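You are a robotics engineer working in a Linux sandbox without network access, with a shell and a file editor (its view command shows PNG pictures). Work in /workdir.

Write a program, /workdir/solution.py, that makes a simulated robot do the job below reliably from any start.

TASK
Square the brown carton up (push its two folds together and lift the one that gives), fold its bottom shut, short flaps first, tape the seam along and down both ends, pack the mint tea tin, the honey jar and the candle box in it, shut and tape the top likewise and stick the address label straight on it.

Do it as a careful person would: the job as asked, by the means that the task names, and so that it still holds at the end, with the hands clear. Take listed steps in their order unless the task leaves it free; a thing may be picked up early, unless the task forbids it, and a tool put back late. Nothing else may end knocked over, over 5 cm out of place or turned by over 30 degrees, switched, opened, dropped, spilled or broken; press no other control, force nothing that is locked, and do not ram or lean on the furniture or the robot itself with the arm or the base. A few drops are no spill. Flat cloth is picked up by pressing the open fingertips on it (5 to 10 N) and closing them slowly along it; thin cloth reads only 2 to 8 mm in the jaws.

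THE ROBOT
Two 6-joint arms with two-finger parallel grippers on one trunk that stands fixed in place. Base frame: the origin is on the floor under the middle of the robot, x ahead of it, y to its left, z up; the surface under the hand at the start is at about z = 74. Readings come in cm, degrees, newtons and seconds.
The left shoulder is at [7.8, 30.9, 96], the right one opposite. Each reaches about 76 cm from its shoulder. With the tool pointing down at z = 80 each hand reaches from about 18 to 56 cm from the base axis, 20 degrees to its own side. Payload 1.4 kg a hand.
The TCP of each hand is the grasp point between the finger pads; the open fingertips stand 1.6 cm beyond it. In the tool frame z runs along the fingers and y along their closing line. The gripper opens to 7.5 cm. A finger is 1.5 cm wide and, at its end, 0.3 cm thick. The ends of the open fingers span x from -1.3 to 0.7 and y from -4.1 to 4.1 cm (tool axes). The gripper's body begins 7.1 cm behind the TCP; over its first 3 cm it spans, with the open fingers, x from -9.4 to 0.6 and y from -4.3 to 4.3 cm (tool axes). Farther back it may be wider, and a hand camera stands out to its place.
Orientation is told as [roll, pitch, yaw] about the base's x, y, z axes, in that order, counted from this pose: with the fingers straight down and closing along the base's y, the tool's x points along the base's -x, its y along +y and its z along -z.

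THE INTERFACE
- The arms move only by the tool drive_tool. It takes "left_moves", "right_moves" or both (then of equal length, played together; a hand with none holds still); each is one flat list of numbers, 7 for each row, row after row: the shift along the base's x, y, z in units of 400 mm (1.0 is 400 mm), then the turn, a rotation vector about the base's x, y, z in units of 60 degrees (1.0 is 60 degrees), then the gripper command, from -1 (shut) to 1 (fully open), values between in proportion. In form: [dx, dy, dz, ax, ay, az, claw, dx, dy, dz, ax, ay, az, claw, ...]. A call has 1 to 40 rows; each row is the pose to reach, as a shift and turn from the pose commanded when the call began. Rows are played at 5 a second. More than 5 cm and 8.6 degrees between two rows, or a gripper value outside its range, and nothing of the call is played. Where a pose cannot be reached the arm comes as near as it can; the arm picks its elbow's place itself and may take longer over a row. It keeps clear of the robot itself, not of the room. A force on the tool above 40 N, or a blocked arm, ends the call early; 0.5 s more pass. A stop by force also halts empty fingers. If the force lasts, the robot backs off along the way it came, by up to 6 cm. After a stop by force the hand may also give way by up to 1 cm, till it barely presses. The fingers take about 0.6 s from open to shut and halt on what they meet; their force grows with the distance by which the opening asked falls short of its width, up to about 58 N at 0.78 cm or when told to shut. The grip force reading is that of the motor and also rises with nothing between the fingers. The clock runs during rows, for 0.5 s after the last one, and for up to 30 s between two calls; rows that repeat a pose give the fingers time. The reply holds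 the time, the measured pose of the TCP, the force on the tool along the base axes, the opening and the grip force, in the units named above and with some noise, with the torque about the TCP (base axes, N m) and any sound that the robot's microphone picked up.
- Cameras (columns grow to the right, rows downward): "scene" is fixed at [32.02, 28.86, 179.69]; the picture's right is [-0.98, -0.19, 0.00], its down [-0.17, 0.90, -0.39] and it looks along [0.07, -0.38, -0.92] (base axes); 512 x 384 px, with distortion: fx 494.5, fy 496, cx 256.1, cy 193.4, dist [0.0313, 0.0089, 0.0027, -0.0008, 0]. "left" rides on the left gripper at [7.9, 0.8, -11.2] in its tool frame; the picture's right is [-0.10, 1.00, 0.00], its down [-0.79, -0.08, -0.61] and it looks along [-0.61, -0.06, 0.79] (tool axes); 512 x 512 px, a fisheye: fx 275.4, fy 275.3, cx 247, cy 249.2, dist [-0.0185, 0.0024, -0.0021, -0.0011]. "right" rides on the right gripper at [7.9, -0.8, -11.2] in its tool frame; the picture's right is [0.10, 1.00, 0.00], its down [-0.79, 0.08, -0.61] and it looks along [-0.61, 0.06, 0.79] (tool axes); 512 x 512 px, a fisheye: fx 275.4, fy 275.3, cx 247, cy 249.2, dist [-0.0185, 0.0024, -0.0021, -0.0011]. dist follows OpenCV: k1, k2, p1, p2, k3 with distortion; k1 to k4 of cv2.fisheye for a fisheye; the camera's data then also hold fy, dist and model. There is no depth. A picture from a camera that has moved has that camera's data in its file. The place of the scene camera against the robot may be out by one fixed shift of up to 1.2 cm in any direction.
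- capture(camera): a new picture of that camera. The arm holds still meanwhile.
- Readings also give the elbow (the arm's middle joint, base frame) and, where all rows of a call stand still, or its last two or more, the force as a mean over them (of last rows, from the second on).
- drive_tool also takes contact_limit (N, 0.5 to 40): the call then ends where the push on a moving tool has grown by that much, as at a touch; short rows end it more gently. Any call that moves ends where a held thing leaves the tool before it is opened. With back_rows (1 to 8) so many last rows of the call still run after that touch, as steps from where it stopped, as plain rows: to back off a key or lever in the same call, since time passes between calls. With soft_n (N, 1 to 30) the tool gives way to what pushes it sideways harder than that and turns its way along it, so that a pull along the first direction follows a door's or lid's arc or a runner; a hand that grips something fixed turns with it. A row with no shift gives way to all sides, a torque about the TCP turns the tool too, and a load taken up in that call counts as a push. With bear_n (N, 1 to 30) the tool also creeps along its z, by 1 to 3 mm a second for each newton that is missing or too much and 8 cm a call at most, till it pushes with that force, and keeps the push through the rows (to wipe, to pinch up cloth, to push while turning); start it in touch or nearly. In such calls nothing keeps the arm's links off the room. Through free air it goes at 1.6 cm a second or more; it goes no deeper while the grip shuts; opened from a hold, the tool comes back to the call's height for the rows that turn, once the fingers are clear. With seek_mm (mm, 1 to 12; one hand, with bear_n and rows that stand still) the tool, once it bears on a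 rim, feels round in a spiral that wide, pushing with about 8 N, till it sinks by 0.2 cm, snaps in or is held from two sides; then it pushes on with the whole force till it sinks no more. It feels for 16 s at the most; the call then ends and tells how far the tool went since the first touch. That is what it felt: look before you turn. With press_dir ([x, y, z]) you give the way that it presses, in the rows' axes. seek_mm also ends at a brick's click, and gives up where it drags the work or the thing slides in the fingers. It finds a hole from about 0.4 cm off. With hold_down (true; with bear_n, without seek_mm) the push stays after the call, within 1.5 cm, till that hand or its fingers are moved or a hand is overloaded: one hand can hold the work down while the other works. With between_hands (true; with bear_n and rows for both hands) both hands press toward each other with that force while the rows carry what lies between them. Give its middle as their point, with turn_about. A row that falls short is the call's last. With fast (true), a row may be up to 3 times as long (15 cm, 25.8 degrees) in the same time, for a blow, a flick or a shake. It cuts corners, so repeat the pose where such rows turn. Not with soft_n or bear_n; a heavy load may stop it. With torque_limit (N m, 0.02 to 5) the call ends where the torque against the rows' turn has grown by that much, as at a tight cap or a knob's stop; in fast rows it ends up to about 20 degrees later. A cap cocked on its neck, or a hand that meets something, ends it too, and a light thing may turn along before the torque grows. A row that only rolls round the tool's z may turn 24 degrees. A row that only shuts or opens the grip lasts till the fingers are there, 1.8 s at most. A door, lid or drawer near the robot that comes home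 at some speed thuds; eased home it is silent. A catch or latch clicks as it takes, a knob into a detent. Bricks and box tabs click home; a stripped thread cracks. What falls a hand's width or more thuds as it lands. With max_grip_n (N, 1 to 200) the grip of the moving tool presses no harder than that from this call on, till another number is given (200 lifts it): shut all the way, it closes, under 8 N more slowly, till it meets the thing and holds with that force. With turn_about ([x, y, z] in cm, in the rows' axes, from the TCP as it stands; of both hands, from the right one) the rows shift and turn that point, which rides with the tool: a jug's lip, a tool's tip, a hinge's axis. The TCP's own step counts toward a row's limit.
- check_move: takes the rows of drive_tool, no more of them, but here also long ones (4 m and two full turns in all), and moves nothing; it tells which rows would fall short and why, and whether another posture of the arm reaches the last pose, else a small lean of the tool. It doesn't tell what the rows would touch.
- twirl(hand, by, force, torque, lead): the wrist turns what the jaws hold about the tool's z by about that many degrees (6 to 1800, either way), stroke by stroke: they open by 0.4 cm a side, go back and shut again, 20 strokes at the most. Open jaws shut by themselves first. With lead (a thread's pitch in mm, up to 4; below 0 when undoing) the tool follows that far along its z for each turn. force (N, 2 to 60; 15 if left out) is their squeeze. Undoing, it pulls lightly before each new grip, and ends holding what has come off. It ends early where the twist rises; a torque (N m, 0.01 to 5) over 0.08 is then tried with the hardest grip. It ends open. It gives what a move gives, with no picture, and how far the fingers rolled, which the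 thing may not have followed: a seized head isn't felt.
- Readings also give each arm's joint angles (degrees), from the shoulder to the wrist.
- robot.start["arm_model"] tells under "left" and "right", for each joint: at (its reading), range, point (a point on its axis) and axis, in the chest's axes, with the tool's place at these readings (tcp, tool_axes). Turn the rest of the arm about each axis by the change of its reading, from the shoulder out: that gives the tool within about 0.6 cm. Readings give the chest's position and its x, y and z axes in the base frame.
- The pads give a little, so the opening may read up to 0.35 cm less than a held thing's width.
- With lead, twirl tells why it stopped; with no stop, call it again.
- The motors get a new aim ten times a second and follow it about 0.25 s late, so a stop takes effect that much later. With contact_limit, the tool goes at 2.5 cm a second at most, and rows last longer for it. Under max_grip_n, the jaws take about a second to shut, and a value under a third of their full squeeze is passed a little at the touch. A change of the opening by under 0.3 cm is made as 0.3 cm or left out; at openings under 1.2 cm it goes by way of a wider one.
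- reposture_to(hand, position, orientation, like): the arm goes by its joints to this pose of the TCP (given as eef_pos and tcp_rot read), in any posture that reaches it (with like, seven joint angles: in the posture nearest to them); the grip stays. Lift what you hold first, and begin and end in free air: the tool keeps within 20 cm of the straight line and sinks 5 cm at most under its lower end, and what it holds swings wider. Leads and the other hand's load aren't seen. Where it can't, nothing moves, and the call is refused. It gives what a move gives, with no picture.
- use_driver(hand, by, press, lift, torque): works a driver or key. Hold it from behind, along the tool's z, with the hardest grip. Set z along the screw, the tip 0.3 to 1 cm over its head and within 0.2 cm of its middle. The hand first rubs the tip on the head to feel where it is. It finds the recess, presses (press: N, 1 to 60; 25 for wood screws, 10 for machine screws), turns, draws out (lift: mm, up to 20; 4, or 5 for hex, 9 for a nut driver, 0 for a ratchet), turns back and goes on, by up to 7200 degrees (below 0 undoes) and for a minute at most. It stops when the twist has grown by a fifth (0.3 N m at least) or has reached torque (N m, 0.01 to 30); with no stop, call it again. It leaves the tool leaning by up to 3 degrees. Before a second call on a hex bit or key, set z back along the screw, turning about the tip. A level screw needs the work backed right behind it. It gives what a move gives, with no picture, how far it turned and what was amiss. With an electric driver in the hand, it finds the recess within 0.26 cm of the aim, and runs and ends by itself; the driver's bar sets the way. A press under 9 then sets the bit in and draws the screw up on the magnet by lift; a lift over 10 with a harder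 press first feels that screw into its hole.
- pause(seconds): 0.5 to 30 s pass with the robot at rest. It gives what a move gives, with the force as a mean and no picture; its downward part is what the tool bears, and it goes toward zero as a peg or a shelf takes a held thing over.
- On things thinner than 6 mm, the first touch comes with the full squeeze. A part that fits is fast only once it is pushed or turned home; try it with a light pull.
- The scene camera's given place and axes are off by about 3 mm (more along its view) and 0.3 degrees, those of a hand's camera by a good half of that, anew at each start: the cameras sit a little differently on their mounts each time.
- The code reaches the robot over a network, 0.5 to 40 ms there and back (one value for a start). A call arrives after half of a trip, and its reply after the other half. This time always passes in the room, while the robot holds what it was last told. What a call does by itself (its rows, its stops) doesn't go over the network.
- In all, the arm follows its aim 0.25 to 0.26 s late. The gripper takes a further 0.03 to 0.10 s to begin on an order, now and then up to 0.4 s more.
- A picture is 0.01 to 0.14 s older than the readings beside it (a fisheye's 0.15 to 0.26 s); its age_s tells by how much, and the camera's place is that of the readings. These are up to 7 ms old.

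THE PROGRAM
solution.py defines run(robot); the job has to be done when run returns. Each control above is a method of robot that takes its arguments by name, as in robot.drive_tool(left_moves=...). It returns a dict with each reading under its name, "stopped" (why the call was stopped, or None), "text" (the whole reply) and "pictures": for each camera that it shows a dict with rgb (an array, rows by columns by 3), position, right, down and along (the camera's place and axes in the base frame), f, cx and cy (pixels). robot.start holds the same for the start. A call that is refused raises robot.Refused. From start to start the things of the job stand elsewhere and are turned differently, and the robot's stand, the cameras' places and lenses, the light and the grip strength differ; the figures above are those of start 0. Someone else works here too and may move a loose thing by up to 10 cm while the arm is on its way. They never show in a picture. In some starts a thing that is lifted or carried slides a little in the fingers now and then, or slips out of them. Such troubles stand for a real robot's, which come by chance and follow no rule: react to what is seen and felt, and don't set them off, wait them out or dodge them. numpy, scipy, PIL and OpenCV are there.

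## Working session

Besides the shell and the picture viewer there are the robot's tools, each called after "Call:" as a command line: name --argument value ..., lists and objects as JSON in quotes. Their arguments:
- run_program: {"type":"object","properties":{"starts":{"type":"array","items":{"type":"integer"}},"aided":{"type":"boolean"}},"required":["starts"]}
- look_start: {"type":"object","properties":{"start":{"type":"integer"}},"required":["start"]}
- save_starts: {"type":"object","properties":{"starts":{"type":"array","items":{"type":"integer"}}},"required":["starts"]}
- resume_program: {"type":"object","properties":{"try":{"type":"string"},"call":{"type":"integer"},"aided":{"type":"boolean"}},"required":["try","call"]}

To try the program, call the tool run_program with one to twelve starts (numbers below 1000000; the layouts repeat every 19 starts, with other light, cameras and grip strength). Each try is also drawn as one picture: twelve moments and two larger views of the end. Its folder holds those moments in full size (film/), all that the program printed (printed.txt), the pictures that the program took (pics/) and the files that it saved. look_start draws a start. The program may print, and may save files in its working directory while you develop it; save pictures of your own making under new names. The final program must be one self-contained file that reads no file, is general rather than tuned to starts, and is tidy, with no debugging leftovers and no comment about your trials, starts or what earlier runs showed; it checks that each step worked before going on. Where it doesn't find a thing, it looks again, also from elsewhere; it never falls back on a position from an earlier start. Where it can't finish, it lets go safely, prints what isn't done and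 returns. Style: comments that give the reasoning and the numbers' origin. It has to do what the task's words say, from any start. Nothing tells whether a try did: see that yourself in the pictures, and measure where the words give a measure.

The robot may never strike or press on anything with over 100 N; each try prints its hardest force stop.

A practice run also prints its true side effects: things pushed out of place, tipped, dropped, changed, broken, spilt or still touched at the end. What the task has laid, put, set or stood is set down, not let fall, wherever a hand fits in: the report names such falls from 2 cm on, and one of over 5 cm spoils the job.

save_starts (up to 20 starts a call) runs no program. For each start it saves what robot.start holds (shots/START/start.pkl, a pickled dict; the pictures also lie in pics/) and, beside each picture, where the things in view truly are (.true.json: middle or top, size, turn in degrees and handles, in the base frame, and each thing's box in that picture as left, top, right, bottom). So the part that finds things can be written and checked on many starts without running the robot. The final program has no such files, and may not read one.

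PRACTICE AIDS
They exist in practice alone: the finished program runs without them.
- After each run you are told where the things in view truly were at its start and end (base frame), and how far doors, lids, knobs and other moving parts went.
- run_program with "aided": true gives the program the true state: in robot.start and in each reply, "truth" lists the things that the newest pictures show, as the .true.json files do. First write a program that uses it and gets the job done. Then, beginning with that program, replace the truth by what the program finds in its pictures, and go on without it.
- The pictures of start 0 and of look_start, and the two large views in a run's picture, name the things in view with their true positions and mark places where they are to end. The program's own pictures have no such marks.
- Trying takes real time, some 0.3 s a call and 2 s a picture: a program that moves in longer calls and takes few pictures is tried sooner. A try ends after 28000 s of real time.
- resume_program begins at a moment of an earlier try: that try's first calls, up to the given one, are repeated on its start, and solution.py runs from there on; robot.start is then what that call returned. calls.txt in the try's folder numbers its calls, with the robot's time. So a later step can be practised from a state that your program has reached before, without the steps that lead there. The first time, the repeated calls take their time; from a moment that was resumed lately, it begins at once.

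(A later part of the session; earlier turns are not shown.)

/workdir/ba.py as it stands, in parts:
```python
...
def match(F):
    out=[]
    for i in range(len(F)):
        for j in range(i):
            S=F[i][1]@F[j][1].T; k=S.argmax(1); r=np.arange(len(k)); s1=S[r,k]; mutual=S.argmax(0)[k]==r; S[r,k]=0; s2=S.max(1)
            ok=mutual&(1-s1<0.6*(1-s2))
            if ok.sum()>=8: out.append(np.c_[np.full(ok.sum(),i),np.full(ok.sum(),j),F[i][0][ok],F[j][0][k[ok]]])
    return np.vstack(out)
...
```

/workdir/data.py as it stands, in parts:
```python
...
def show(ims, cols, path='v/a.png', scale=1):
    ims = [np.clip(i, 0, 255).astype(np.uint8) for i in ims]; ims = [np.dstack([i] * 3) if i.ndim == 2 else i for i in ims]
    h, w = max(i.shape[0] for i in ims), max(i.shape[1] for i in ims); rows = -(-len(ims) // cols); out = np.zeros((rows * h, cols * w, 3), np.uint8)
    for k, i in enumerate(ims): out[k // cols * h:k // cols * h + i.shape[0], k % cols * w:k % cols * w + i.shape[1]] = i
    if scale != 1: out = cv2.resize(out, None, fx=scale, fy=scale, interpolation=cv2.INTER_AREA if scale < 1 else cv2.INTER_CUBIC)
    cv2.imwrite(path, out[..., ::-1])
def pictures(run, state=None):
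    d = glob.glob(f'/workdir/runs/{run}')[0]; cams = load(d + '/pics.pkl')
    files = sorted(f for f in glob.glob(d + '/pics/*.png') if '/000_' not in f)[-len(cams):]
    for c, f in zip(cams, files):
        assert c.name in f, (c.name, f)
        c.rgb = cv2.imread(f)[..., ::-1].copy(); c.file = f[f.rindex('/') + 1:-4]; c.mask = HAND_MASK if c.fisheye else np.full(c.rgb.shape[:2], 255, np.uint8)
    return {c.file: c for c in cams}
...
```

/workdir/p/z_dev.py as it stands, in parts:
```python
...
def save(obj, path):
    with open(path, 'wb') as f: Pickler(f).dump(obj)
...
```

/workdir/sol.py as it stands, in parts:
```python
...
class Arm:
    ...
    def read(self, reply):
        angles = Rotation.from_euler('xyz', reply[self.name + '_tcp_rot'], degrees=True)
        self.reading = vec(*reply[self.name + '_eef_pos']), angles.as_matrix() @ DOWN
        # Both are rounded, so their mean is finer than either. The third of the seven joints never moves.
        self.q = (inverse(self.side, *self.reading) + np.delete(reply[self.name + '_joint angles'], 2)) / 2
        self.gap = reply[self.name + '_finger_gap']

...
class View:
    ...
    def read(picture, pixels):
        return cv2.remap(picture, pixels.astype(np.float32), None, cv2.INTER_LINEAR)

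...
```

```bash
cd /workdir && cat p/l_pack.py p/m_label.py p/d_calib.py; cat sm.sh lr.sh lo.sh t2.py; cat ed.py
```

```text
# ---------------------------------------------------------------- packing

GOODS = (TIN, JAR, CANDLES)
TRAY_FLOOR, CARTON_FLOOR = 0.6, 0.75      # above the table
# For each good: its size, the turn after which it looks the same, and the ranges of u and v for its middle in the carton.
# The right end stays free, so that the flap there can be bent in far enough to stay down.
PACKING = {TIN.name: ((5, 5, 6.8), 90, (-7.6, -7), (2.8, 4)), JAR.name: ((5, 5, 6.4), 1, (-7.5, -5.5), (-4, -2.8)),
           CANDLES.name: ((9, 4.6, 5), 180, (-0.3, 1.8), (-4, 4))}


def plan_packing(bench, arm, good):
    """The grip, in the good's frame, and the tool's pose and the good's place as it is set down in the carton."""
    size, period, u_range, v_range = PACKING[good.name]
    size, carton = vec(*size), bench.carton
    gap, space = size[1] + 1, bench.space(good.name).beside(bench.rig.other(arm))
    shell = grid([-1, 0, 1], [-1, 0, 1], [0.3, 0.65, 1]) * size * (0.5, 0.5, 1) * ((0.8, 0.8, 1) if period == 1 else 1)

    def poses(x):
        """x: the grip's turn, lean, depth and offset; the good's turn in the carton, its two tilts and its place."""
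        turn, lean, depth, offset, final, tilt_u, tilt_v, u, v = x.T
        G = rz(np.round(turn / period) * period) @ ry(lean) @ DOWN
        g = point_of(offset, 0, size[2] - depth) - G @ TIP
        final = np.round(final / min(period, 90)) * min(period, 90)
        R = carton.R @ rx(tilt_u) @ ry(tilt_v) @ rz(final)
        foot = carton.at() + point_of(u, v, 0) @ carton.R.T
        foot[:, 2] = TABLE + CARTON_FLOOR - (grid([-1, 1], [-1, 1], [0]) * size / 2 @ R.transpose(0, 2, 1))[..., 2].min(1)
        return (g, G), (foot, R), final

    def cost(x):
        (g, G), (foot, R), _ = poses(x)
        points = foot[:, None] + shell @ R.transpose(0, 2, 1)
        total = (x[:, 1] / 50) ** 2 + 2 * (2.2 - x[:, 2]) + (x[:, 3] / 2) ** 2 + (x[:, 5] ** 2 + x[:, 6] ** 2) / 100
        total += 9 * np.maximum(((points - carton.at()) @ carton.R[:, 0]).max(1) - 4, 0) ** 2
        take, leave = (good.at(0, 0, TRAY_FLOOR) + g @ good.R.T, good.R @ G), (foot + apply(R, g), R @ G)
        total += sum(strain(arm.solve(*pose)[1]) for pose in (take, raised(take, 7), leave, raised(leave, 4))) / 2
        best = np.argsort(total)[:300]
        total[best] += 9 * np.maximum(1.2 - box_distance(points[best], space.things).min(1), 0) ** 2 - 999
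        for pose in (leave, raised(leave, 3), take):
            total = posture_cost(arm, *pose, gap, space, total, room=1.5, keep=200)
        return total + 999

    slack = (size[0] - 5) / 2
    x, least = search(cost, (-180, -45, 1.3, -slack, -180, -15, -15, u_range[0], v_range[0]),
                      (180, 45, 2.2, slack, 180, 15, 15, u_range[1], v_range[1]), 8000, 6)
    cost(x[None]); print('  pack', good.name, arm.name, x, '%.0f' % least)  # DEV
    if least > 100:
        raise Trouble(f'the {arm.name} hand cannot set the {good.name} into the carton')
    (g, G), (foot, R), final = poses(x[None])
    place = replace(good, x=foot[0, 0], y=foot[0, 1], yaw=carton.yaw + final[0], z=TABLE + CARTON_FLOOR - TRAY_FLOOR)
    return (g[0] + TRAY_FLOOR * Z, G[0]), (foot[0] + R[0] @ g[0], R[0] @ G[0]), place


def way_out(bench, arm, pose, up, gap, name):
    """Poses from a set-down to above the flaps. The higher the hand is, the more it may swing. up: of the good, in the tool frame."""
    stages, space = [], bench.space(name).beside(bench.rig.other(arm))
    for height in range(3, 19, 3):
        swing = RANDOM.random((400, 1)) * ((height - 3) / 15) ** 0.7
        rotations = turned(RANDOM.normal(0, 30, (400, 3)) * swing) @ pose[1]
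        positions = pose[0] + Z * height + RANDOM.normal(0, (4, 4, 0), (400, 3)) * swing
        stages.append((positions, rotations, 10 * (1 - (rotations @ up)[:, 2]), space))
    return thread(arm, stages, gap, 6, 200)[0]


def pack(bench, name):
    rig, arm = bench.rig, bench.left
    size = vec(*PACKING[name][0])
    gap, plan = size[1] + 1, []

    def grip(good):
        plan[:] = plan_packing(bench, arm, good)
        return plan[0]

    filling = grid([-1, 1], [-1, 1], [0, 0.5, 1]) * (size - 2) * (0.5, 0.5, 1) + (1 + TRAY_FLOOR) * Z
    pick_up(bench, arm, name, grip, (gap + 1, size[1] - 0.05), 20, balls(filling, 1.15), (2, filling.mean(0)))
    (_, G), leave, place = plan
    way = way_out(bench, arm, leave, G[2], gap, name)
    travel(rig, arm, way[-1], bench.space(name), upright=G[2])
    rig.settle(arm)
    rig.move(arm, *way[::-1], step=1.2)
    rig.settle(arm)
    rig.move(arm, leave, step=0.5, hold=2)
    arm.let_go()
    bench.note(place)
    rig.jaws(arm, gap)
    rig.move(arm, *way, step=1.5, hold=2)
    bench.look(place, arm, least=0.2)
# ---------------------------------------------------------------- the label

LABEL_LENGTH, LABEL_HEIGHT = 11.4, 7.5


def label_pose(point, yaw, pitch, x):
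    """The fingertips at this point, one above and one under a label that runs along yaw. x: turn in its plane, and a half turn."""
    return tip_at(point, rz(yaw) @ ry(pitch) @ rz(x[..., 0]) @ rx(180 * (x[..., 1] > 0)) @ frame(X, Y))


def stick_label(bench):
    """Peels the label off by its free end, rolls it onto the top from the far end on, and presses it down."""
    rig, carton, plan = bench.rig, bench.carton, []
    top, reach = HEIGHT / 2 + BOARD, LABEL_LENGTH - 1.4

    def laying(yaw, angle, x):
        """The label hangs about 12 degrees below the fingers' line. It lies on the near flap, as the leaflet shows it."""
        end = carton.at(0, -2.8, top) + rz(yaw) @ X * LABEL_LENGTH / 2
        return label_pose(end + rz(yaw) @ ry(angle) @ X * -reach, yaw, 36, x)

    def taking(label, x, back=0, up=0):
        return label_pose(label.at(1.2 - LABEL_LENGTH / 2 - back, 0, LABEL_HEIGHT + up), label.yaw, x[..., 2], x)

    def hover(label):
        options = []
        for arm, yaw in ((bench.left, carton.yaw), (bench.right, carton.yaw + 180)):
            space = bench.space(LABEL.name, 'carton').plus(work=label.boxes() + carton.boxes()).beside(rig.other(arm))

            def cost(x):
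                total = (x[:, 0] / 25) ** 2 + ((x[:, 2] - 12) / 8) ** 2 + 3 * (arm is bench.right)
                for pose in (taking(label, x), taking(label, x, 4), taking(label, x, 10, 6), laying(yaw, 48, x), laying(yaw, 9, x)):
                    total = posture_cost(arm, *pose, 1.5, space, total, room=1, keep=100)
                return total

            x, least = search(cost, (-45, -1, 8), (45, 1, 32), 400, 2)
            cost(x[None]); print('  label', arm.name, x, '%.0f' % least)  # DEV
            options.append((least, arm, yaw, x))
        plan[:] = least, arm, yaw, x = min(options, key=lambda option: option[0])
        if least > 100:
            raise Trouble('no hand can bring the label to the carton')
        return {arm: taking(label, x, 4)}

    label = bench.approach(LABEL.name, hover, gap=2.2)
    _, arm, yaw, x = plan
    rig.move(arm, taking(label, x, 3.5))
    rig.settle(arm)
    rig.move(arm, taking(label, x), step=0.6, steer=[arm])
    rig.jaws(arm, 0, max_grip_n=15)
    rig.move(arm, taking(label, x, 3, 1.5), taking(label, x, 10, 6))
    # The label's far end, hanging down.
    p, R = laying(yaw, 48, x)
    arm.held = balls((carton.at(0, -2.8, top) + grid([LABEL_LENGTH / 2], [-3, 3], [0]) @ rz(-yaw) - p) @ R, 1)
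    travel(rig, arm, raised((p, R), 4), bench.space())
    rig.settle(arm)
    rig.move(arm, *[laying(yaw, angle, x) for angle in np.linspace(48, 4.5, 12)], step=0.7)
    arm.let_go()
    rig.jaws(arm, 1.2)
    for back, up in ((1.5, 0.3), (2.5, 0.5), (3, 4)):
        rig.shift(arm, rz(yaw) @ vec(-back, 0, up))
    # The open fingers press on both its halves at once.
    across = carton.R @ np.array([ry(lean) @ rz(flip) @ DOWN for lean, flip in grid(range(-50, 51, 5), (0, 180))])
    space = bench.space('carton').plus(work=carton.boxes())
    spots = np.linspace(4.4, -4.4, 5) * (1 if yaw == carton.yaw else -1)
    pose = plan_tips(rig, {arm: lambda u: carton.at(u, -2.8, top)}, spots[::4], lambda *_: space, {arm: lambda _: across}, 3.5)[arm]
    travel(rig, arm, raised(pose(spots[0]), 3), bench.space(), gap=3.5)
    for u in spots:
        rig.move(arm, raised(pose(u), 1.5), pose(u), *[(*pose(u), -Z * push) for push in (5, 10, 10, 10, 10, 3)], raised(pose(u), 1.5))
    rig.shift(arm, 4 * Z)
# ---------------------------------------------------------------- calibration

# Before anything has been seen: nothing on the table is over 8 cm high, except for the leaflet on its stand at the back.
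UNSEEN = Space(BODY + [box((60, 0, TABLE), (90, 200, 16)), box((62, -17, 87.3), (1, 66, 32.8), ry(36))])


def calibration_postures(arm, count):
    """Postures that spread all joints over the range that the job uses, with the camera toward the back of the table."""
    q = np.random.default_rng(1).uniform((-25, -20, 45, -40, 35, -105), (65, 60, 140, 75, 145, 105), (12000, 6))
    p, R = forward(arm.side, q)
    inside = (abs(p - vec(38, 15 * arm.side, 96)) < vec(14, 40, 8)).all(1) & (R[:, 2, 2] < -0.2)
    facing = dot(R @ vec(-0.35, 0, 0.94), unit(vec(60, -15, 80) - p - R @ EYE)) > 0.72
    q = q[inside & facing]
    left = list(q[clearance(arm, q, 0, UNSEEN) > 4.5][:count])
    order = [arm.aim]
    while left:
        order.append(left.pop(int(np.argmin([abs(posture - order[-1]).max() for posture in left]))))
    return order[1:]


def matched_rays(views):
    """SIFT matches between all pairs of views: both views' numbers, and both rays in their cameras' axes."""
    found = []
    for view in views:
        sift = cv2.SIFT_create(1200, contrastThreshold=0.02, enable_precise_upscale=True)
        points, looks = sift.detectAndCompute(cv2.cvtColor(view.rgb, cv2.COLOR_RGB2GRAY), view.mask)
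        found.append((view.rays(np.array([point.pt for point in points])), np.sqrt(looks / looks.sum(1, keepdims=True))))
    rows = []
    for i, (rays_i, looks_i) in enumerate(found):
        for j, (rays_j, looks_j) in enumerate(found[:i]):
            alike = looks_i @ looks_j.T
            own, partner = np.arange(len(alike)), alike.argmax(1)
            best, mutual = alike[own, partner], alike.argmax(0)[partner] == own
            alike[own, partner] = 0
            good = mutual & (1 - best < 0.6 * (1 - alike.max(1)))
            if good.sum() >= 8:
                rows.append(np.c_[np.tile((i, j), (good.sum(), 1)), rays_i[good], rays_j[partner[good]]])
    rows = np.vstack(rows)
    rows = rows[::max(1, len(rows) // 10000)]
    return rows[:, 0].astype(int), rows[:, 1].astype(int), rows[:, 2:5], rows[:, 5:]


def ray_misses(views, matches):
    """By how many pixels each pair of rays misses, and the point where they come closest."""
    i, j, a, b = matches
    places, axes = np.array([view.p for view in views]), np.array([view.R for view in views])
    a, b, baseline = apply(axes[i], a), apply(axes[j], b), places[j] - places[i]
    plane_a, plane_b, across = np.cross(baseline, a), np.cross(baseline, b), np.cross(a, b)
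    miss = 275 * dot(plane_a, b) / np.sqrt(dot(plane_a, plane_a) + dot(plane_b, plane_b) + 1e-6)
    return miss, places[i] + a * (dot(plane_b, across) / (dot(across, across) + 1e-9))[:, None]


def fit_rig(rig, views):
    """Sets the joints' zeros, the arms' shifts and the cameras' mounts so that matching rays meet.

    Returns the matched points in space.
    """
    matches = matched_rays(views)
    # Spread of each unknown beforehand, after what the robot's description says: first the scene camera, then each arm.
    spread = np.r_[[0.8] * 3, [0.3] * 3, np.tile([6] * 6 + [3] * 3 + [0.15] * 3 + [0.2] * 3, 2)]

    def misses(x):
        rig.scene_shift, rig.scene_turn = x[:3], turned(x[3:6])
        for arm, own in zip(rig.arms, x[6:].reshape(2, -1)):
            arm.offsets, arm.shift, arm.eye_shift, arm.eye_turn = own[:6], own[6:9], own[9:12], turned(own[12:])
        for view in views:
            view.place(rig)
        return ray_misses(views, matches)

    x = np.zeros(len(spread))
    for scale in np.repeat((30, 15, 8, 4, 2, 1, 0.7, 0.7), 2):      # pixels beyond which a match counts less and less
        miss = misses(x)[0]
        weight = 0.3 / scale / (1 + (miss / scale) ** 2)
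        slopes = np.array([(misses(x + d)[0] - miss) * 1000 * weight for d in np.eye(len(x)) / 1000])
        x = x - np.linalg.solve(slopes @ slopes.T + np.diag(spread ** -2), slopes @ (miss * weight) + x / spread ** 2)
    miss, points = misses(x)
    if (abs(miss) < 2).mean() < 0.4:
        raise Trouble('the cameras do not agree with one another')
    return points[abs(miss) < 1]


def calibration_views(rig, count=16):
    for arm in rig.arms:
        park(rig, arm, UNSEEN)
    views = [rig.capture('scene')]
    for arm in rig.arms:
        for q in calibration_postures(arm, count):
            # Three rows at rest, because a hand camera's picture is up to a quarter of a second old.
            travel(rig, arm, arm.pose_at(q), UNSEEN, hold=3)
            views.append(rig.capture(arm.name))
        park(rig, arm, UNSEEN)
    return views
#!/bin/bash
# sm.sh RUN [STARTS]: marks and retries
r=$(printf %03d $1); shift
for d in $(ls -d runs/${r}_start* | sort -V); do s=${d##*start}; if [ $# -gt 0 ] && [[ ! " $* " =~ " $s " ]]; then continue; fi
echo "== $s: $(grep -a "^MARK" $d/out.txt | awk '{printf "%s:%s ", $2, $4}')"
awk '/^\[[0-9]+\]/{n=$1} /^MARK/{m=$2} /RETRY|Error|^NOT DONE/{print "   ", m, n, substr($0, 1, 250)}' $d/out.txt | sed 's/  !! RETRY//; s/hand out of reach, approached as far as the arm can//' | head -${H:-8}
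done
#!/bin/bash
# lr.sh RUN START FROMCALL TOCALL [STEP]: the log between two calls
awk -v a=$3 -v b=$4 -v s=${5:-1} '/^\[[0-9]+\]/{n=substr($1,2,length($1)-2)+0; k++; if (k%s && !/!!/) next} n>=a && n<=b' runs/$(printf %03d $1)_start$2/out.txt | sed -E "$([ -z "$M" ] && echo 's/      m -?[0-9]+ c -?[0-9.]+//g;') s/ F -?[0-9]+ -?[0-9]+ -?[0-9]+/$([ -n "$F" ] && echo '&')/g" | cut -c1-${W:-180}
#!/bin/bash
# lo.sh RUN START [FROM] [TO]: the log from/to a pattern
python3 - "$@" <<'PY'
import sys,re,glob,os
r,s=sys.argv[1:3]; L=open(glob.glob(f'/workdir/runs/{int(r):03d}_start{s}/out.txt')[0]).read().splitlines()
a=sys.argv[3] if len(sys.argv)>3 else 'MARK survey'; i=next((k for k,l in enumerate(L) if a in l),0); L=L[i:]
if len(sys.argv)>4: j=next((k for k,l in enumerate(L) if sys.argv[4] in l and k),len(L)); L=L[:j+1]
out=[]; tb=[]
for l in L:
    if l.startswith('  File'): tb.append(l.split()[-1]); continue
    if l.startswith('Traceback') or (tb and l.startswith('    ')): continue
    if tb: l=l+' '+'>'.join(tb[2:]); tb=[]
    l=re.sub(r'      m -?\d+ c -?[\d.]+','',l) if not os.environ.get('M') else l
    if os.environ.get('Q') and l.startswith('[') and '!!' not in l: continue
    out.append(l[:int(os.environ.get('W',190))])
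print('\n'.join(out[-int(os.environ.get('N',200)):]))
PY
from dry import *
import copy, re, traceback
sol.check_tape = lambda b: None; sol.flaps_text = lambda: ''; sol.flap_angle = lambda v, c, n, a, b: (getattr(c, n), 1); Obey.pause = lambda s, **k: None
ims = []; V = '-v' in sys.argv; last = next((a for a in sys.argv[1:] if a in STEPS), 'label')
for n in [int(a) for a in sys.argv[1:] if a.isdigit()]:
    b = bench_of(n); t0 = time.process_time(); b0 = copy.copy(b); b0.things = dict(b.things); shown = []; out = io.StringIO()
    def mk(b, k):
        print('MARK', k, '%.0f' % (time.process_time() - t0))
        if k in ('open', 'square', 'spread'): shown.append(([b.things['tape gun'], b.carton], {'open': (255, 0, 0), 'square': (0, 0, 255), 'spread': (0, 140, 0)}[k]))
    sol.mark = mk
    with contextlib.redirect_stdout(out):
        try: dev_steps(b, 'aside', last)
        except Trouble as e: print('!!', e, [f.name for f in traceback.extract_tb(e.__traceback__)][2:])
    L = out.getvalue().splitlines()
    if V: print('\n'.join(l for l in L if 'FLAPS' not in l and 'roller' not in l))
    else:
        s = ''; cur = {}
        for l in L:
            if l.startswith('  tips'): w = l.split(); cur[w[1]] = w[3]
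            elif l.startswith('  place'): s += ' @' + ','.join(x.split('.')[0] for x in l.split()[-5:-2]) + '(%.0f)' % float(l.split()[-1])
            elif re.search(r' (hand|pack|label) .*\] ', l): s += ' ' + l.split()[-1]
            elif l.startswith('MARK'): s += (' ' + '/'.join(cur.values()) if cur else '') + ' ' + l.split()[1][:4] + '|'; cur = {}
            elif l.strip().startswith('!!'): s += ' ' + l
        print(n, '%.0fs' % (time.process_time() - t0), s, flush=True)
    ims.append(plan_view(b0, shown, 2))
show(ims, 4)
import os
def _p(path): return '/workdir/p/' + path if os.path.exists('/workdir/p/' + path) else '/workdir/' + path
def sub(path, a, b, count=1):
    path = _p(path); s = open(path).read(); assert a in s, (path, a[:80]); open(path, 'w').write(s.replace(a, b) if count == 0 else s.replace(a, b, count))
def cut(path, start, end, new):
    """replaces from the start marker up to (not including) the end marker; end None: to the file's end"""
    path = _p(path); s = open(path).read(); i = s.index(start); j = len(s) if end is None else s.index(end, i + 1)
    open(path, 'w').write(s[:i] + new + s[j:])
```

View /workdir/start0/pics/000_scene.png

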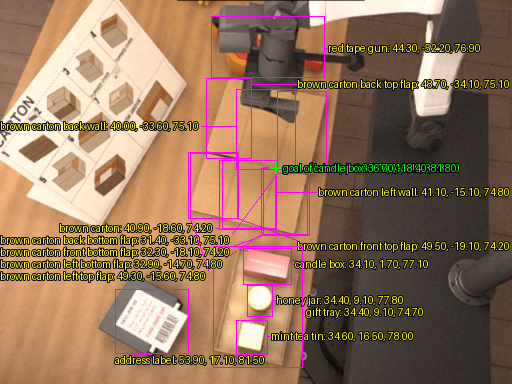

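```bash
cd /workdir && cat data.py | head -60; cat xw.py; ls runs/100_start0/pics | tail -40 | tr '\n' ' '; echo; for s in 2 4 5 9 18; do grep -a -n "SIGHT" runs/101_start$s/out.txt; done
```

```text
from sol import *
import glob, json
def rundir(n): return f'/workdir/runs/{79 if n < 10 else 80:03d}_start{n}'
def calib(n): return load(f'/workdir/cal/{n}.pkl')
def show(ims, cols, path='v/a.png', scale=1):
    ims = [np.clip(i, 0, 255).astype(np.uint8) for i in ims]; ims = [np.dstack([i] * 3) if i.ndim == 2 else i for i in ims]
    h, w = max(i.shape[0] for i in ims), max(i.shape[1] for i in ims); rows = -(-len(ims) // cols); out = np.zeros((rows * h, cols * w, 3), np.uint8)
    for k, i in enumerate(ims): out[k // cols * h:k // cols * h + i.shape[0], k % cols * w:k % cols * w + i.shape[1]] = i
    if scale != 1: out = cv2.resize(out, None, fx=scale, fy=scale, interpolation=cv2.INTER_AREA if scale < 1 else cv2.INTER_CUBIC)
    cv2.imwrite(path, out[..., ::-1])
def pictures(run, state=None):
    d = glob.glob(f'/workdir/runs/{run}')[0]; cams = load(d + '/pics.pkl')
    files = sorted(f for f in glob.glob(d + '/pics/*.png') if '/000_' not in f)[-len(cams):]
    for c, f in zip(cams, files):
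        assert c.name in f, (c.name, f)
        c.rgb = cv2.imread(f)[..., ::-1].copy(); c.file = f[f.rindex('/') + 1:-4]; c.mask = HAND_MASK if c.fisheye else np.full(c.rgb.shape[:2], 255, np.uint8)
    return {c.file: c for c in cams}
def dots(im, c, pts, col=(0, 255, 0), k=1):
    for p in c.project(pts): cv2.circle(im, tuple(int(v) for v in (p + 0.5) * k), 2, col, -1)
    return im
def watch_gun(bench, chunk=2, cams=(), when=lambda r: True):
    rig, right = bench.rig, bench.right
    plain = Rig.drive
    def drive(self, part, options):
        p, R = right.pose; r = (p + R @ ((ROLLER - HANDLE) @ WORK_GRIP) - bench.carton.at()) @ bench.carton.R
        if right not in part[0] or not right.cargo or norm(r) > 17 or abs(r[1]) > 4: return plain(self, part, options)
        for i in range(0, len(part), chunk):
            before = len(rig.heard)
            with contextlib.redirect_stdout(None): plain(self, part[i:i + chunk], options)
            c = bench.carton; p, R = right.pose; G = c.R.T @ R @ WORK_GRIP.T; r = (p - c.at()) @ c.R + G @ (ROLLER - HANDLE)
            pg, Rg = right.goal; g = (pg + Rg @ ((ROLLER - HANDLE) @ WORK_GRIP) - c.at()) @ c.R
            print(f'<{Dev.n}> want', fmt(g), '| is', fmt(r), 'lean %.0f tilt %.1f twist %.1f' % (np.degrees(np.arctan2(-G[2, 0], G[0, 0])), np.degrees(np.arcsin(G[2, 2])), np.degrees(np.arcsin(G[0, 2]))), 'F', fmt(vec(*Dev.reply['right_force']) @ c.R, 0), rig.heard[before:].replace('heard: ', '>>'), flaps_text())
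            if when(r):
                for cam in cams: rig.capture(cam)
    Rig.drive = drive
388_scene.json 388_scene.png 391_right.json 391_right.png 392_scene.json 392_scene.png 401_left.json 401_left.png 402_scene.json 402_scene.png 410_left.json 410_left.png 411_right.json 411_right.png 413_left.json 413_left.png 414_right.json 414_right.png 416_left.json 416_left.png 417_right.json 417_right.png 426_left.json 426_left.png 427_right.json 427_right.png 462_right.json 462_right.png 463_scene.json 463_scene.png 465_left.json 465_left.png 467_right.json 467_right.png 468_scene.json 468_scene.png 
274:  SIGHT 16.0 0.1 12.2 [16.   0.4 11.9] 0.35118586234510163
397:  SIGHT 16.3 -0.1 12.1 [15.5  0.2 11.7] 0.32652997228665326
230:  SIGHT 16.1 -0.1 11.8 [15.5 -0.2 12. ] -0.11313858418801474
232:  SIGHT 16.3 0.2 12.1 [16.3  0.2 11.8] 0.05810284195696061
314:  SIGHT 16.6 1.7 12.3 [17.2  2.7 12. ] 1.0086746167243077
351:  SIGHT 25.7 -1.2 12.1 [25.1  0.1 12. ] 1.329464655380348
233:  SIGHT 16.6 -0.1 11.8 [16.3  0.4 12.4] 0.539939989880883
```

```bash
cd /workdir && grep -a "^<\|SIGHT\|TAPE" runs/101_start2/out.txt | cut -c1-150 | head -60
```

```text
  SIGHT 16.0 0.1 12.2 [16.   0.4 11.9] 0.35118586234510163
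<295> 15.0 -2.8 | is 15.4 -0.7 -2.7 lean 124 aside 0.2 | true 15.3 -0.5 -3.0  fb=91 Bb=89 ft=2 
<296> 12.9 -2.0 | is 13.0 -0.2 -1.0 lean 123 aside 0.1 | true 13.1 -0.2 -1.4  fb=91 Bb=89 ft=2 
<297> 12.4 -1.0 | is 12.4 -0.4 -0.1 lean 124 aside 0.1 | true 12.7 -0.1 -0.4  fb=91 Bb=89 ft=2 
<298> 12.4 0.5 | is 12.2 -0.4 1.6 lean 123 aside 0.1 | true 12.7 -0.4 1.1 rip fb=91 Bb=89 ft=2 
<299> 12.4 2.2 | is 12.1 -0.5 3.5 lean 121 aside 0.2 | true 12.8 -0.4 2.9  fb=91 Bb=89 ft=2 
<300> 12.4 4.0 | is 12.0 -0.4 5.2 lean 119 aside 0.3 | true 12.7 -0.3 4.7 rip fb=91 Bb=89 ft=2 
<301> 12.2 6.6 | is 12.0 -0.7 7.6 lean 110 aside 0.5 | true 12.3 -0.6 7.1  fb=91 Bb=89 ft=2 
<302> 10.8 7.2 | is 10.7 -0.5 8.4 lean 103 aside 0.6 | true 10.8 -0.6 8.1  fb=91 Bb=89 ft=2 
<303> 9.5 6.3 | is 9.3 -1.0 6.8 lean 98 aside 0.9 | true 9.5 -1.0 6.4  fb=91 Bb=89 ft=2 
<304> 8.0 6.3 | is 7.6 -0.7 6.7 lean 99 aside 1.1 | true 7.7 -0.5 6.4  fb=91 ft=2 
<305> 5.0 6.3 | is 4.7 -0.5 6.6 lean 99 aside 1.3 | true 5.1 -0.2 6.3 rip fb=91 Bb=90 ft=2 
<306> 2.0 6.3 | is 2.1 -0.3 6.6 lean 98 aside 1.2 | true 2.2 -0.1 6.4 rip fb=91 Bb=90 ft=2 
<312> -1.0 6.3 | is -1.2 -0.7 6.6 lean 91 aside 1.5 | true -1.1 0.1 6.3 rip Bb=90 fb=91 ft=4 
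<313> -4.0 6.3 | is -3.6 -0.7 6.6 lean 84 aside 1.7 | true -3.4 0.1 6.3 rip Bb=90 fb=91 Bt=-2 ft=4 
<314> -6.5 6.3 | is -5.5 -0.5 6.7 lean 74 aside 1.7 | true -5.4 0.2 6.3 rip Bb=90 fb=91 Bt=-2 ft=4 
<315> -9.0 6.3 | is -7.2 -0.2 6.8 lean 65 aside 1.7 | true -7.3 0.5 6.3 rip Bb=90 fb=91 Bt=-2 ft=4 
<316> -10.5 6.5 | is -9.2 0.8 7.7 lean 58 aside 1.0 | true -9.2 1.5 7.2  Bb=90 fb=91 Bt=-2 ft=4 
<317> -12.5 7.2 | is -11.1 0.3 8.8 lean 46 aside 0.6 | true -11.0 1.0 8.3  Bb=90 fb=91 Bt=-2 ft=4 
<318> -14.3 6.8 | is -12.8 -0.1 8.8 lean 36 aside 0.4 | true -12.5 0.8 8.5  Bb=90 fb=91 Bt=-2 ft=4 
<319> -14.3 4.0 | is -12.4 -0.2 6.6 lean 35 aside 0.3 | true -12.2 0.6 6.2  Bb=90 fb=90 Bt=-2 ft=4 
<320> -12.4 3.6 | is -7.6 -1.2 8.2 lean 26 aside 0.8 | true -7.5 -0.2 7.9  Bb=90 fb=90 Bt=-2 ft=4 
<321> -12.4 3.0 | is -6.1 -1.2 8.2 lean 21 aside 1.3 | true -6.0 -0.6 7.9  Bb=90 fb=90 Bt=-2 ft=4 
<322> -12.4 0.5 | is -5.7 -1.1 6.6 lean 20 aside 1.8 | true -5.5 -0.4 6.3  Bb=90 fb=90 Bt=-2 ft=4 
<323> -12.4 -2.0 | is -4.5 -1.3 6.4 lean 15 aside 2.0 | true -4.1 -0.6 6.5 rip Bb=90 fb=90 Bt=-2 ft=4 
<324> -12.4 -2.0 | is -3.5 -1.2 6.4 lean 23 aside 2.0 | true -3.1 -0.8 6.3  Bb=90 fb=90 Bt=-2 ft=4 
<325> -12.4 -2.0 | is -1.1 -1.5 6.3 lean 34 aside 2.0 | true -0.7 -1.2 6.3 rip Bb=90 fb=90 Bt=-2 ft=4 
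<326> -13.9 -1.2 | is -4.9 -0.0 6.3 lean 39 aside 1.8 | true -4.0 0.3 6.4 rip Bb=90 fb=90 Bt=-2 ft=4 
<327> -15.5 -0.5 | is -7.9 0.6 6.4 lean 41 aside 1.2 | true -7.2 0.9 6.3  Bb=90 fb=90 Bt=-2 ft=4 
<328> -15.8 2.7 | is -12.7 0.9 6.0 lean 55 aside 0.5 | true -12.3 1.6 5.6 rip Bb=91 fb=90 Bt=-2 ft=4 
<329> -16.2 5.8 | is -13.6 -0.3 7.6 lean 59 aside 0.4 | true -13.3 0.4 7.2  Bb=91 fb=90 Bt=-2 ft=4 
<330> -16.5 9.0 | is -13.8 -0.5 10.7 lean 62 aside 0.5 | true -13.8 0.3 10.3  Bb=91 fb=90 Bt=-2 ft=4 
  TAPE right end 19 21 37 38 37 36 36 36 37 36 35 32 24 13 5 0 [0.  0.9 0.1]
  TAPE seam 27 25 24 25 25 26 27 28 29 29 29 29 29 29 17 16 17 17 17 18 25 [0.7 1.  1. ]
  TAPE left end 5 4 4 3 2 2 1 1 1 0 0 0 0 0 0 0 [1. 0. 1.]
```

```bash
cd /workdir && cat > q1.py <<'E'
from data import *
P = pictures('100_start0')
print(list(P))
ims=[]
for k in [k for k in P if 410 <= int(k[:3]) <= 427]:
    ims.append(P[k].rgb)
show(ims, 4, scale=0.75)
E
python3 q1.py
```

```text
['391_right', '392_scene', '401_left', '402_scene', '410_left', '411_right', '413_left', '414_right', '416_left', '417_right', '426_left', '427_right', '462_right', '463_scene', '465_left', '467_right', '468_scene']
```

View /workdir/v/a.png

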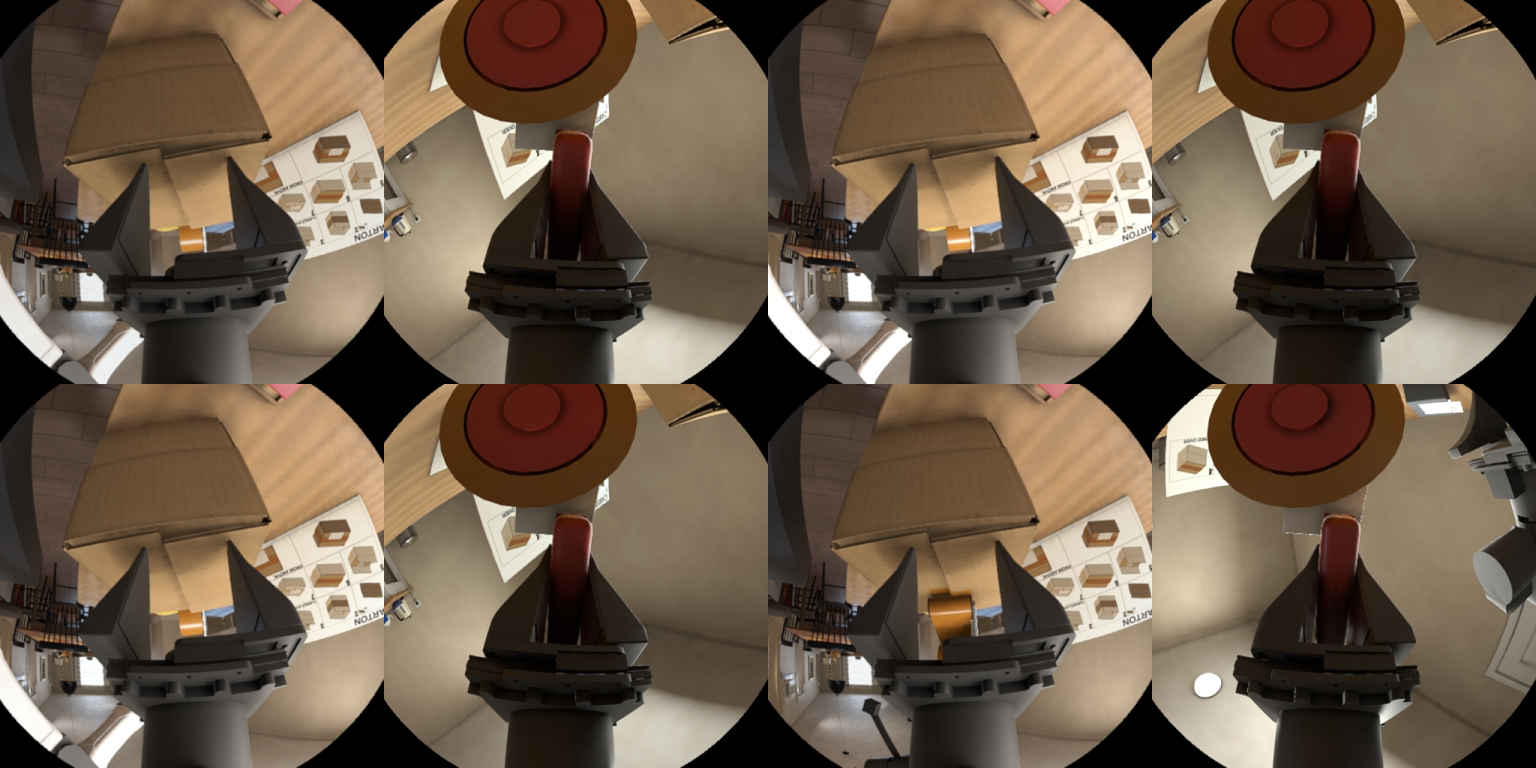

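```bash
cd /workdir && cat > q1.py <<'E'
from data import *
ims=[]; keep={}
for s in (2,4,5,9,18):
    P = pictures(f'101_start{s}'); L=open(f'runs/101_start{s}/out.txt').read().splitlines()
    for i,l in enumerate(L):
        if 'SIGHT' in l:
            n=int(next(re.match(r'\[(\d+)\]',m).group(1) for m in L[i::-1] if m.startswith('[')))
            cams=[c for c in P.values() if n<=c.n<=n+4]
            print(s,n,[(c.file,c.n) for c in cams],l)
            keep[s,n]=(cams,l)
            if len(ims)<8 and (s,n) and len(cams)>1 and not any(k[0]==s and k!=(s,n) for k in keep) and s!=5:
                ims += [cams[-2].rgb[:400], cv2.resize(cams[-1].rgb[0:200,100:356],None,fx=2,fy=2,interpolation=cv2.INTER_CUBIC)]
save(keep,'sight.pkl')
show(ims, 4, scale=0.9)
E
python3 q1.py
```

```text
2 285 [('325_left', 286), ('326_left', 287), ('327_scene', 288)]   SIGHT 16.0 0.1 12.2 [16.   0.4 11.9] 0.35118586234510163
4 414 [('456_left', 415), ('457_left', 416), ('458_scene', 417)]   SIGHT 16.3 -0.1 12.1 [15.5  0.2 11.7] 0.32652997228665326
5 253 [('290_left', 254), ('291_left', 255), ('292_scene', 256)]   SIGHT 16.1 -0.1 11.8 [15.5 -0.2 12. ] -0.11313858418801474
9 255 [('291_left', 256), ('292_left', 257), ('293_scene', 258)]   SIGHT 16.3 0.2 12.1 [16.3  0.2 11.8] 0.05810284195696061
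9 320 [('358_left', 321), ('359_left', 322), ('360_scene', 323)]   SIGHT 16.6 1.7 12.3 [17.2  2.7 12. ] 1.0086746167243077
9 358 [('396_left', 359), ('397_left', 360), ('398_scene', 361)]   SIGHT 25.7 -1.2 12.1 [25.1  0.1 12. ] 1.329464655380348
18 256 [('294_left', 257), ('295_left', 258), ('296_scene', 259)]   SIGHT 16.6 -0.1 11.8 [16.3  0.4 12.4] 0.539939989880883
```

View /workdir/v/a.png

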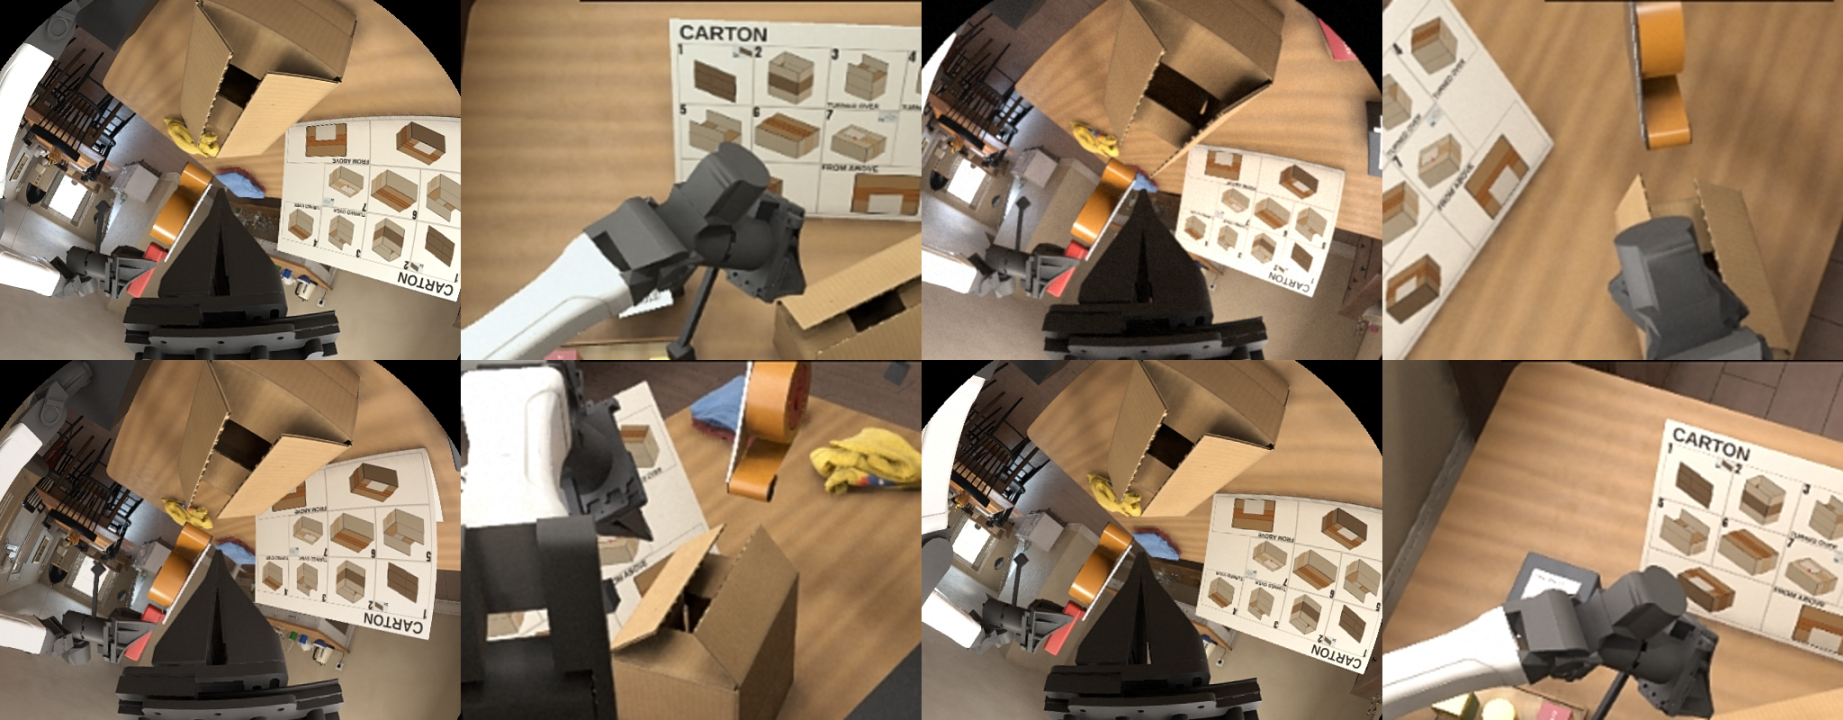

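```bash
cd /workdir && for s in 2 18 9 5 4; do echo "== $s"; n=$(grep -a -n SIGHT runs/101_start$s/out.txt | head -1 | cut -d: -f1); tail -n +$n runs/101_start$s/out.txt | head -90 | grep -a "^\[[0-9]*\] l\|^<\|RETRY\|hand pose" | sed -E 's/ F [-0-9 ]+\|/ |/; s/[lrfB]b=[0-9]+ //g; s/th=[0-9]+//; s/lean [0-9]+ //' | awk '/^</{k++; if (k%3) next} {print}' | cut -c1-125 | head -$([ $s = 2 -o $s = 18 ] && echo 22 || echo 12); done
```

```text
== 2
  hand pose left [ 2.3 -4.1 -8.8] 1
[289] l 30.8 -16.0 98.0 e -0.1 0.0 -0.1 | ft=2  27.3 -25.7 86.4 y-62 t90
[290] l 30.8 -16.0 91.5 e -0.7 1.5 0.1 | ft=2  27.4 -25.7 86.4 y-61 t90
<297> 12.4 -1.0 | is 12.4 -0.4 -0.1 aside 0.1 | true 12.7 -0.1 -0.4  ft=2 
<300> 12.4 4.0 | is 12.0 -0.4 5.2 aside 0.3 | true 12.7 -0.3 4.7 rip ft=2 
<303> 9.5 6.3 | is 9.3 -1.0 6.8 aside 0.9 | true 9.5 -1.0 6.4  ft=2 
<306> 2.0 6.3 | is 2.1 -0.3 6.6 aside 1.2 | true 2.2 -0.1 6.4 rip ft=2 
[307] l 30.8 -16.0 94.5 e 0.2 -0.2 -0.0 | ft=2  27.3 -25.7 86.4 y-61 t90
  hand pose left [-1.6 -8.  -5.7] 3
[308] l 35.4 -13.4 95.5 e -0.0 0.2 -0.4 |  27.3 -25.7 86.4 y-61 t90
[309] l 35.4 -13.4 95.5 e -0.1 0.1 -0.3 |  27.3 -25.7 86.4 y-61 t90
[310] l 35.4 -13.4 95.5 e 0.0 -0.0 -0.0 |  27.3 -25.7 86.4 y-61 t90
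[311] l 35.4 -13.4 91.5 e -0.7 0.8 0.0 | ft=4  27.2 -25.8 86.4 y-61 t90
<314> -6.5 6.3 | is -5.5 -0.5 6.7 aside 1.7 | true -5.4 0.2 6.3 rip Bt=-2 ft=4 
<317> -12.5 7.2 | is -11.1 0.3 8.8 aside 0.6 | true -11.0 1.0 8.3  Bt=-2 ft=4 
<320> -12.4 3.6 | is -7.6 -1.2 8.2 aside 0.8 | true -7.5 -0.2 7.9  Bt=-2 ft=4 
<323> -12.4 -2.0 | is -4.5 -1.3 6.4 aside 2.0 | true -4.1 -0.6 6.5 rip Bt=-2 ft=4 
<326> -13.9 -1.2 | is -4.9 -0.0 6.3 aside 1.8 | true -4.0 0.3 6.4 rip Bt=-2 ft=4 
<329> -16.2 5.8 | is -13.6 -0.3 7.6 aside 0.4 | true -13.3 0.4 7.2  Bt=-2 ft=4 
[331] l 35.4 -13.4 94.5 e 0.2 0.2 0.3 |  27.3 -25.7 86.4 y-61 t90
[332] l 27.7 45.8 103.8 e 0.1 -0.1 -0.0 | ft=2  27.3 -25.7 86.4 y-61 t90
[342] l 28.9 -5.6 103.0 e -0.4 -0.3 0.2 |  27.3 -25.7 86.4 y-61 t90
== 18
  hand pose left [ 2.8 -4.5 -8.5] 1
[260] l 31.6 -17.8 98.0 e -0.2 0.0 -0.4 | ft=2  29.2 -28.1 86.4 y-58 t90
[261] l 31.6 -17.8 98.0 e -0.1 0.1 -0.3 | ft=2  29.2 -28.1 86.4 y-58 t90
[262] l 31.6 -17.8 98.0 e 0.0 -0.0 -0.0 | ft=2  29.2 -28.1 86.4 y-58 t90
[263] l 31.6 -17.8 91.5 e -0.5 1.1 0.2 | ft=2  29.2 -28.1 86.4 y-58 t90
<270> 12.4 -1.0 | is 13.2 -0.6 -1.0 aside -0.1 | true 12.9 -1.0 -0.1  ft=2 
<273> 12.4 4.0 | is 10.4 -0.8 6.1 aside -0.0 | true 9.9 -1.4 7.0 rip ft=2 
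<276> 9.5 6.3 | is 9.4 -1.2 6.4 aside 0.2 | true 9.6 -0.4 6.6  ft=2 
<279> 2.0 6.3 | is 1.5 -0.6 6.3 aside 0.5 | true 1.7 0.4 6.5  ft=2 
[280] l 31.6 -17.8 94.5 e 0.2 -0.2 0.1 | ft=2  29.2 -28.1 86.4 y-58 t90
  hand pose left [-1.2 -8.1 -5.7] 2
[281] l 39.3 -20.1 95.5 e 0.3 0.4 -0.6 |  29.2 -28.1 86.4 y-58 t90
[282] l 39.3 -20.1 95.5 e 0.1 0.2 -0.5 |  29.2 -28.1 86.4 y-58 t90
[283] l 39.3 -20.1 95.5 e -0.1 0.0 -0.4 |  29.2 -28.1 86.4 y-58 t90
[284] l 39.3 -20.1 95.5 e -0.1 0.0 -0.4 |  29.2 -28.1 86.4 y-58 t90
[285] l 39.3 -20.1 91.5 e -0.7 0.8 -0.7 | Bt=-2  28.9 -28.3 86.4 y-58 t90
<288> -6.5 6.3 | is -7.7 -0.1 5.8 aside 0.7 | true -8.8 0.2 6.3 rip Bt=-2 
<291> -12.5 7.2 | is -13.4 0.0 7.5 aside 0.0 | true -14.8 -0.2 8.3  Bt=-2 
  !! RETRY right hand out of reach, approached as far as the arm can: row 5 (row 5: the arm would meet the robot's body; shor
[293] l 38.9 -18.2 94.7 e -0.1 -0.2 -0.1 |  28.9 -28.3 86.4 y-58 t90
[295] l 40.1 -16.2 97.8 e 0.4 -0.2 0.2 |  28.9 -28.3 86.4 y-58 t90
[297] l 27.2 44.9 103.3 e -0.0 -0.0 0.0 |  28.9 -28.3 86.4 y-58 t90
== 9
  hand pose left [ 1.3 -3.9 -9.1] 1
[259] l 33.9 -11.7 98.1 e -0.1 -0.0 -0.2 | Bt=2  28.3 -20.4 86.4 y-71 t90
[260] l 33.9 -11.7 98.1 e 0.1 0.1 -0.2 | Bt=2  28.3 -20.4 86.4 y-71 t90
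[261] l 33.9 -11.7 98.1 e 0.1 0.1 -0.2 | Bt=2  28.3 -20.4 86.4 y-71 t90
[262] l 33.9 -11.7 98.1 e 0.1 0.1 -0.2 | Bt=2  28.3 -20.4 86.4 y-71 t90
[263] l 33.9 -11.7 91.5 e 0.3 0.6 0.5 | ft=5  26.8 -20.9 86.4 y-68 t90
<270> 12.4 -1.0 | is 12.3 -0.1 -0.6 aside -0.0 | true 12.7 0.8 -0.9  ft=3 
<273> 12.4 4.0 | is 11.4 -0.2 4.9 aside 0.2 | true 12.7 1.6 4.2  ft=2 
<276> 9.5 6.3 | is 9.6 -0.0 7.0 aside -0.2 | true 10.5 1.9 6.6  ft=3 
<279> 2.0 6.3 | is 1.5 -0.3 6.6 aside 0.2 | true 2.2 2.2 6.3  ft=3 
[280] l 33.9 -11.7 94.5 e 0.4 0.1 -0.2 | ft=3  26.1 -20.6 86.4 y-70 t90
  hand pose left [-1.7 -8.  -5.7] 375
== 5
  hand pose left [ 2.4 -5.4 -8.1] 2
[257] l 35.3 -16.2 98.0 e -0.2 -0.1 -0.6 |  30.9 -26.2 86.4 y-66 t90
[258] l 35.3 -16.2 98.0 e -0.0 -0.1 0.3 |  30.9 -26.2 86.4 y-66 t90
[259] l 35.3 -16.2 98.0 e 0.1 0.0 0.3 |  30.9 -26.2 86.4 y-66 t90
[260] l 35.3 -16.2 98.0 e 0.1 0.0 0.3 |  30.9 -26.2 86.4 y-66 t90
[261] l 35.3 -16.2 91.5 e -0.6 1.2 0.3 |  30.9 -26.2 86.4 y-66 t90
<267> 12.4 -1.0 | is 12.7 0.1 -1.0 aside 0.0 | true 12.8 0.2 -1.4  
<270> 12.4 4.0 | is 12.5 0.1 4.3 aside -0.0 | true 12.7 -0.0 4.0 rip 
<273> 9.5 6.3 | is 9.5 -0.2 6.3 aside 0.1 | true 9.3 -0.3 6.3 rip 
<276> 2.0 6.3 | is 1.8 0.1 6.4 aside 0.2 | true 1.6 0.0 6.3 rip 
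[277] l 35.3 -16.2 94.5 e 0.2 -0.1 0.1 |  30.9 -26.2 86.4 y-66 t90
  hand pose left [-1.  -8.8 -4.7] 66
== 4
  hand pose left [ 3.  -4.4 -8.5] 1
[418] l 33.1 -14.7 98.0 e -0.3 -0.2 -0.3 |  30.8 -24.2 86.4 y-56 t90
[419] l 33.1 -14.7 98.0 e -0.1 -0.1 -0.2 |  30.8 -24.2 86.4 y-56 t90
[420] l 33.1 -14.7 98.0 e 0.0 0.0 -0.2 |  30.8 -24.2 86.4 y-56 t90
[421] l 33.1 -14.7 98.0 e 0.0 -0.0 -0.2 |  30.8 -24.2 86.4 y-56 t90
[422] l 33.1 -14.7 91.5 e -0.9 1.4 0.1 | Bt=7  30.8 -24.1 86.4 y-56 t90
<429> 12.4 -1.0 | is 13.0 -0.3 -0.6 aside -0.1 | true 12.8 0.3 -1.1  Bt=7 
<432> 12.4 4.0 | is 12.7 -0.4 4.7 aside -0.0 | true 12.7 0.2 4.2  Bt=7 
<435> 9.5 6.3 | is 10.1 -0.6 6.9 aside 0.1 | true 9.5 -0.4 6.3  Bt=7 
<438> 2.0 6.3 | is 2.4 -0.2 7.0 aside 0.1 | true 2.1 0.0 6.3  Bt=7 
[439] l 33.1 -14.7 94.5 e -0.1 -0.2 0.7 | Bt=7  30.9 -24.1 86.4 y-56 t90
  hand pose left [-0.9 -8.1 -5.7] 2
```

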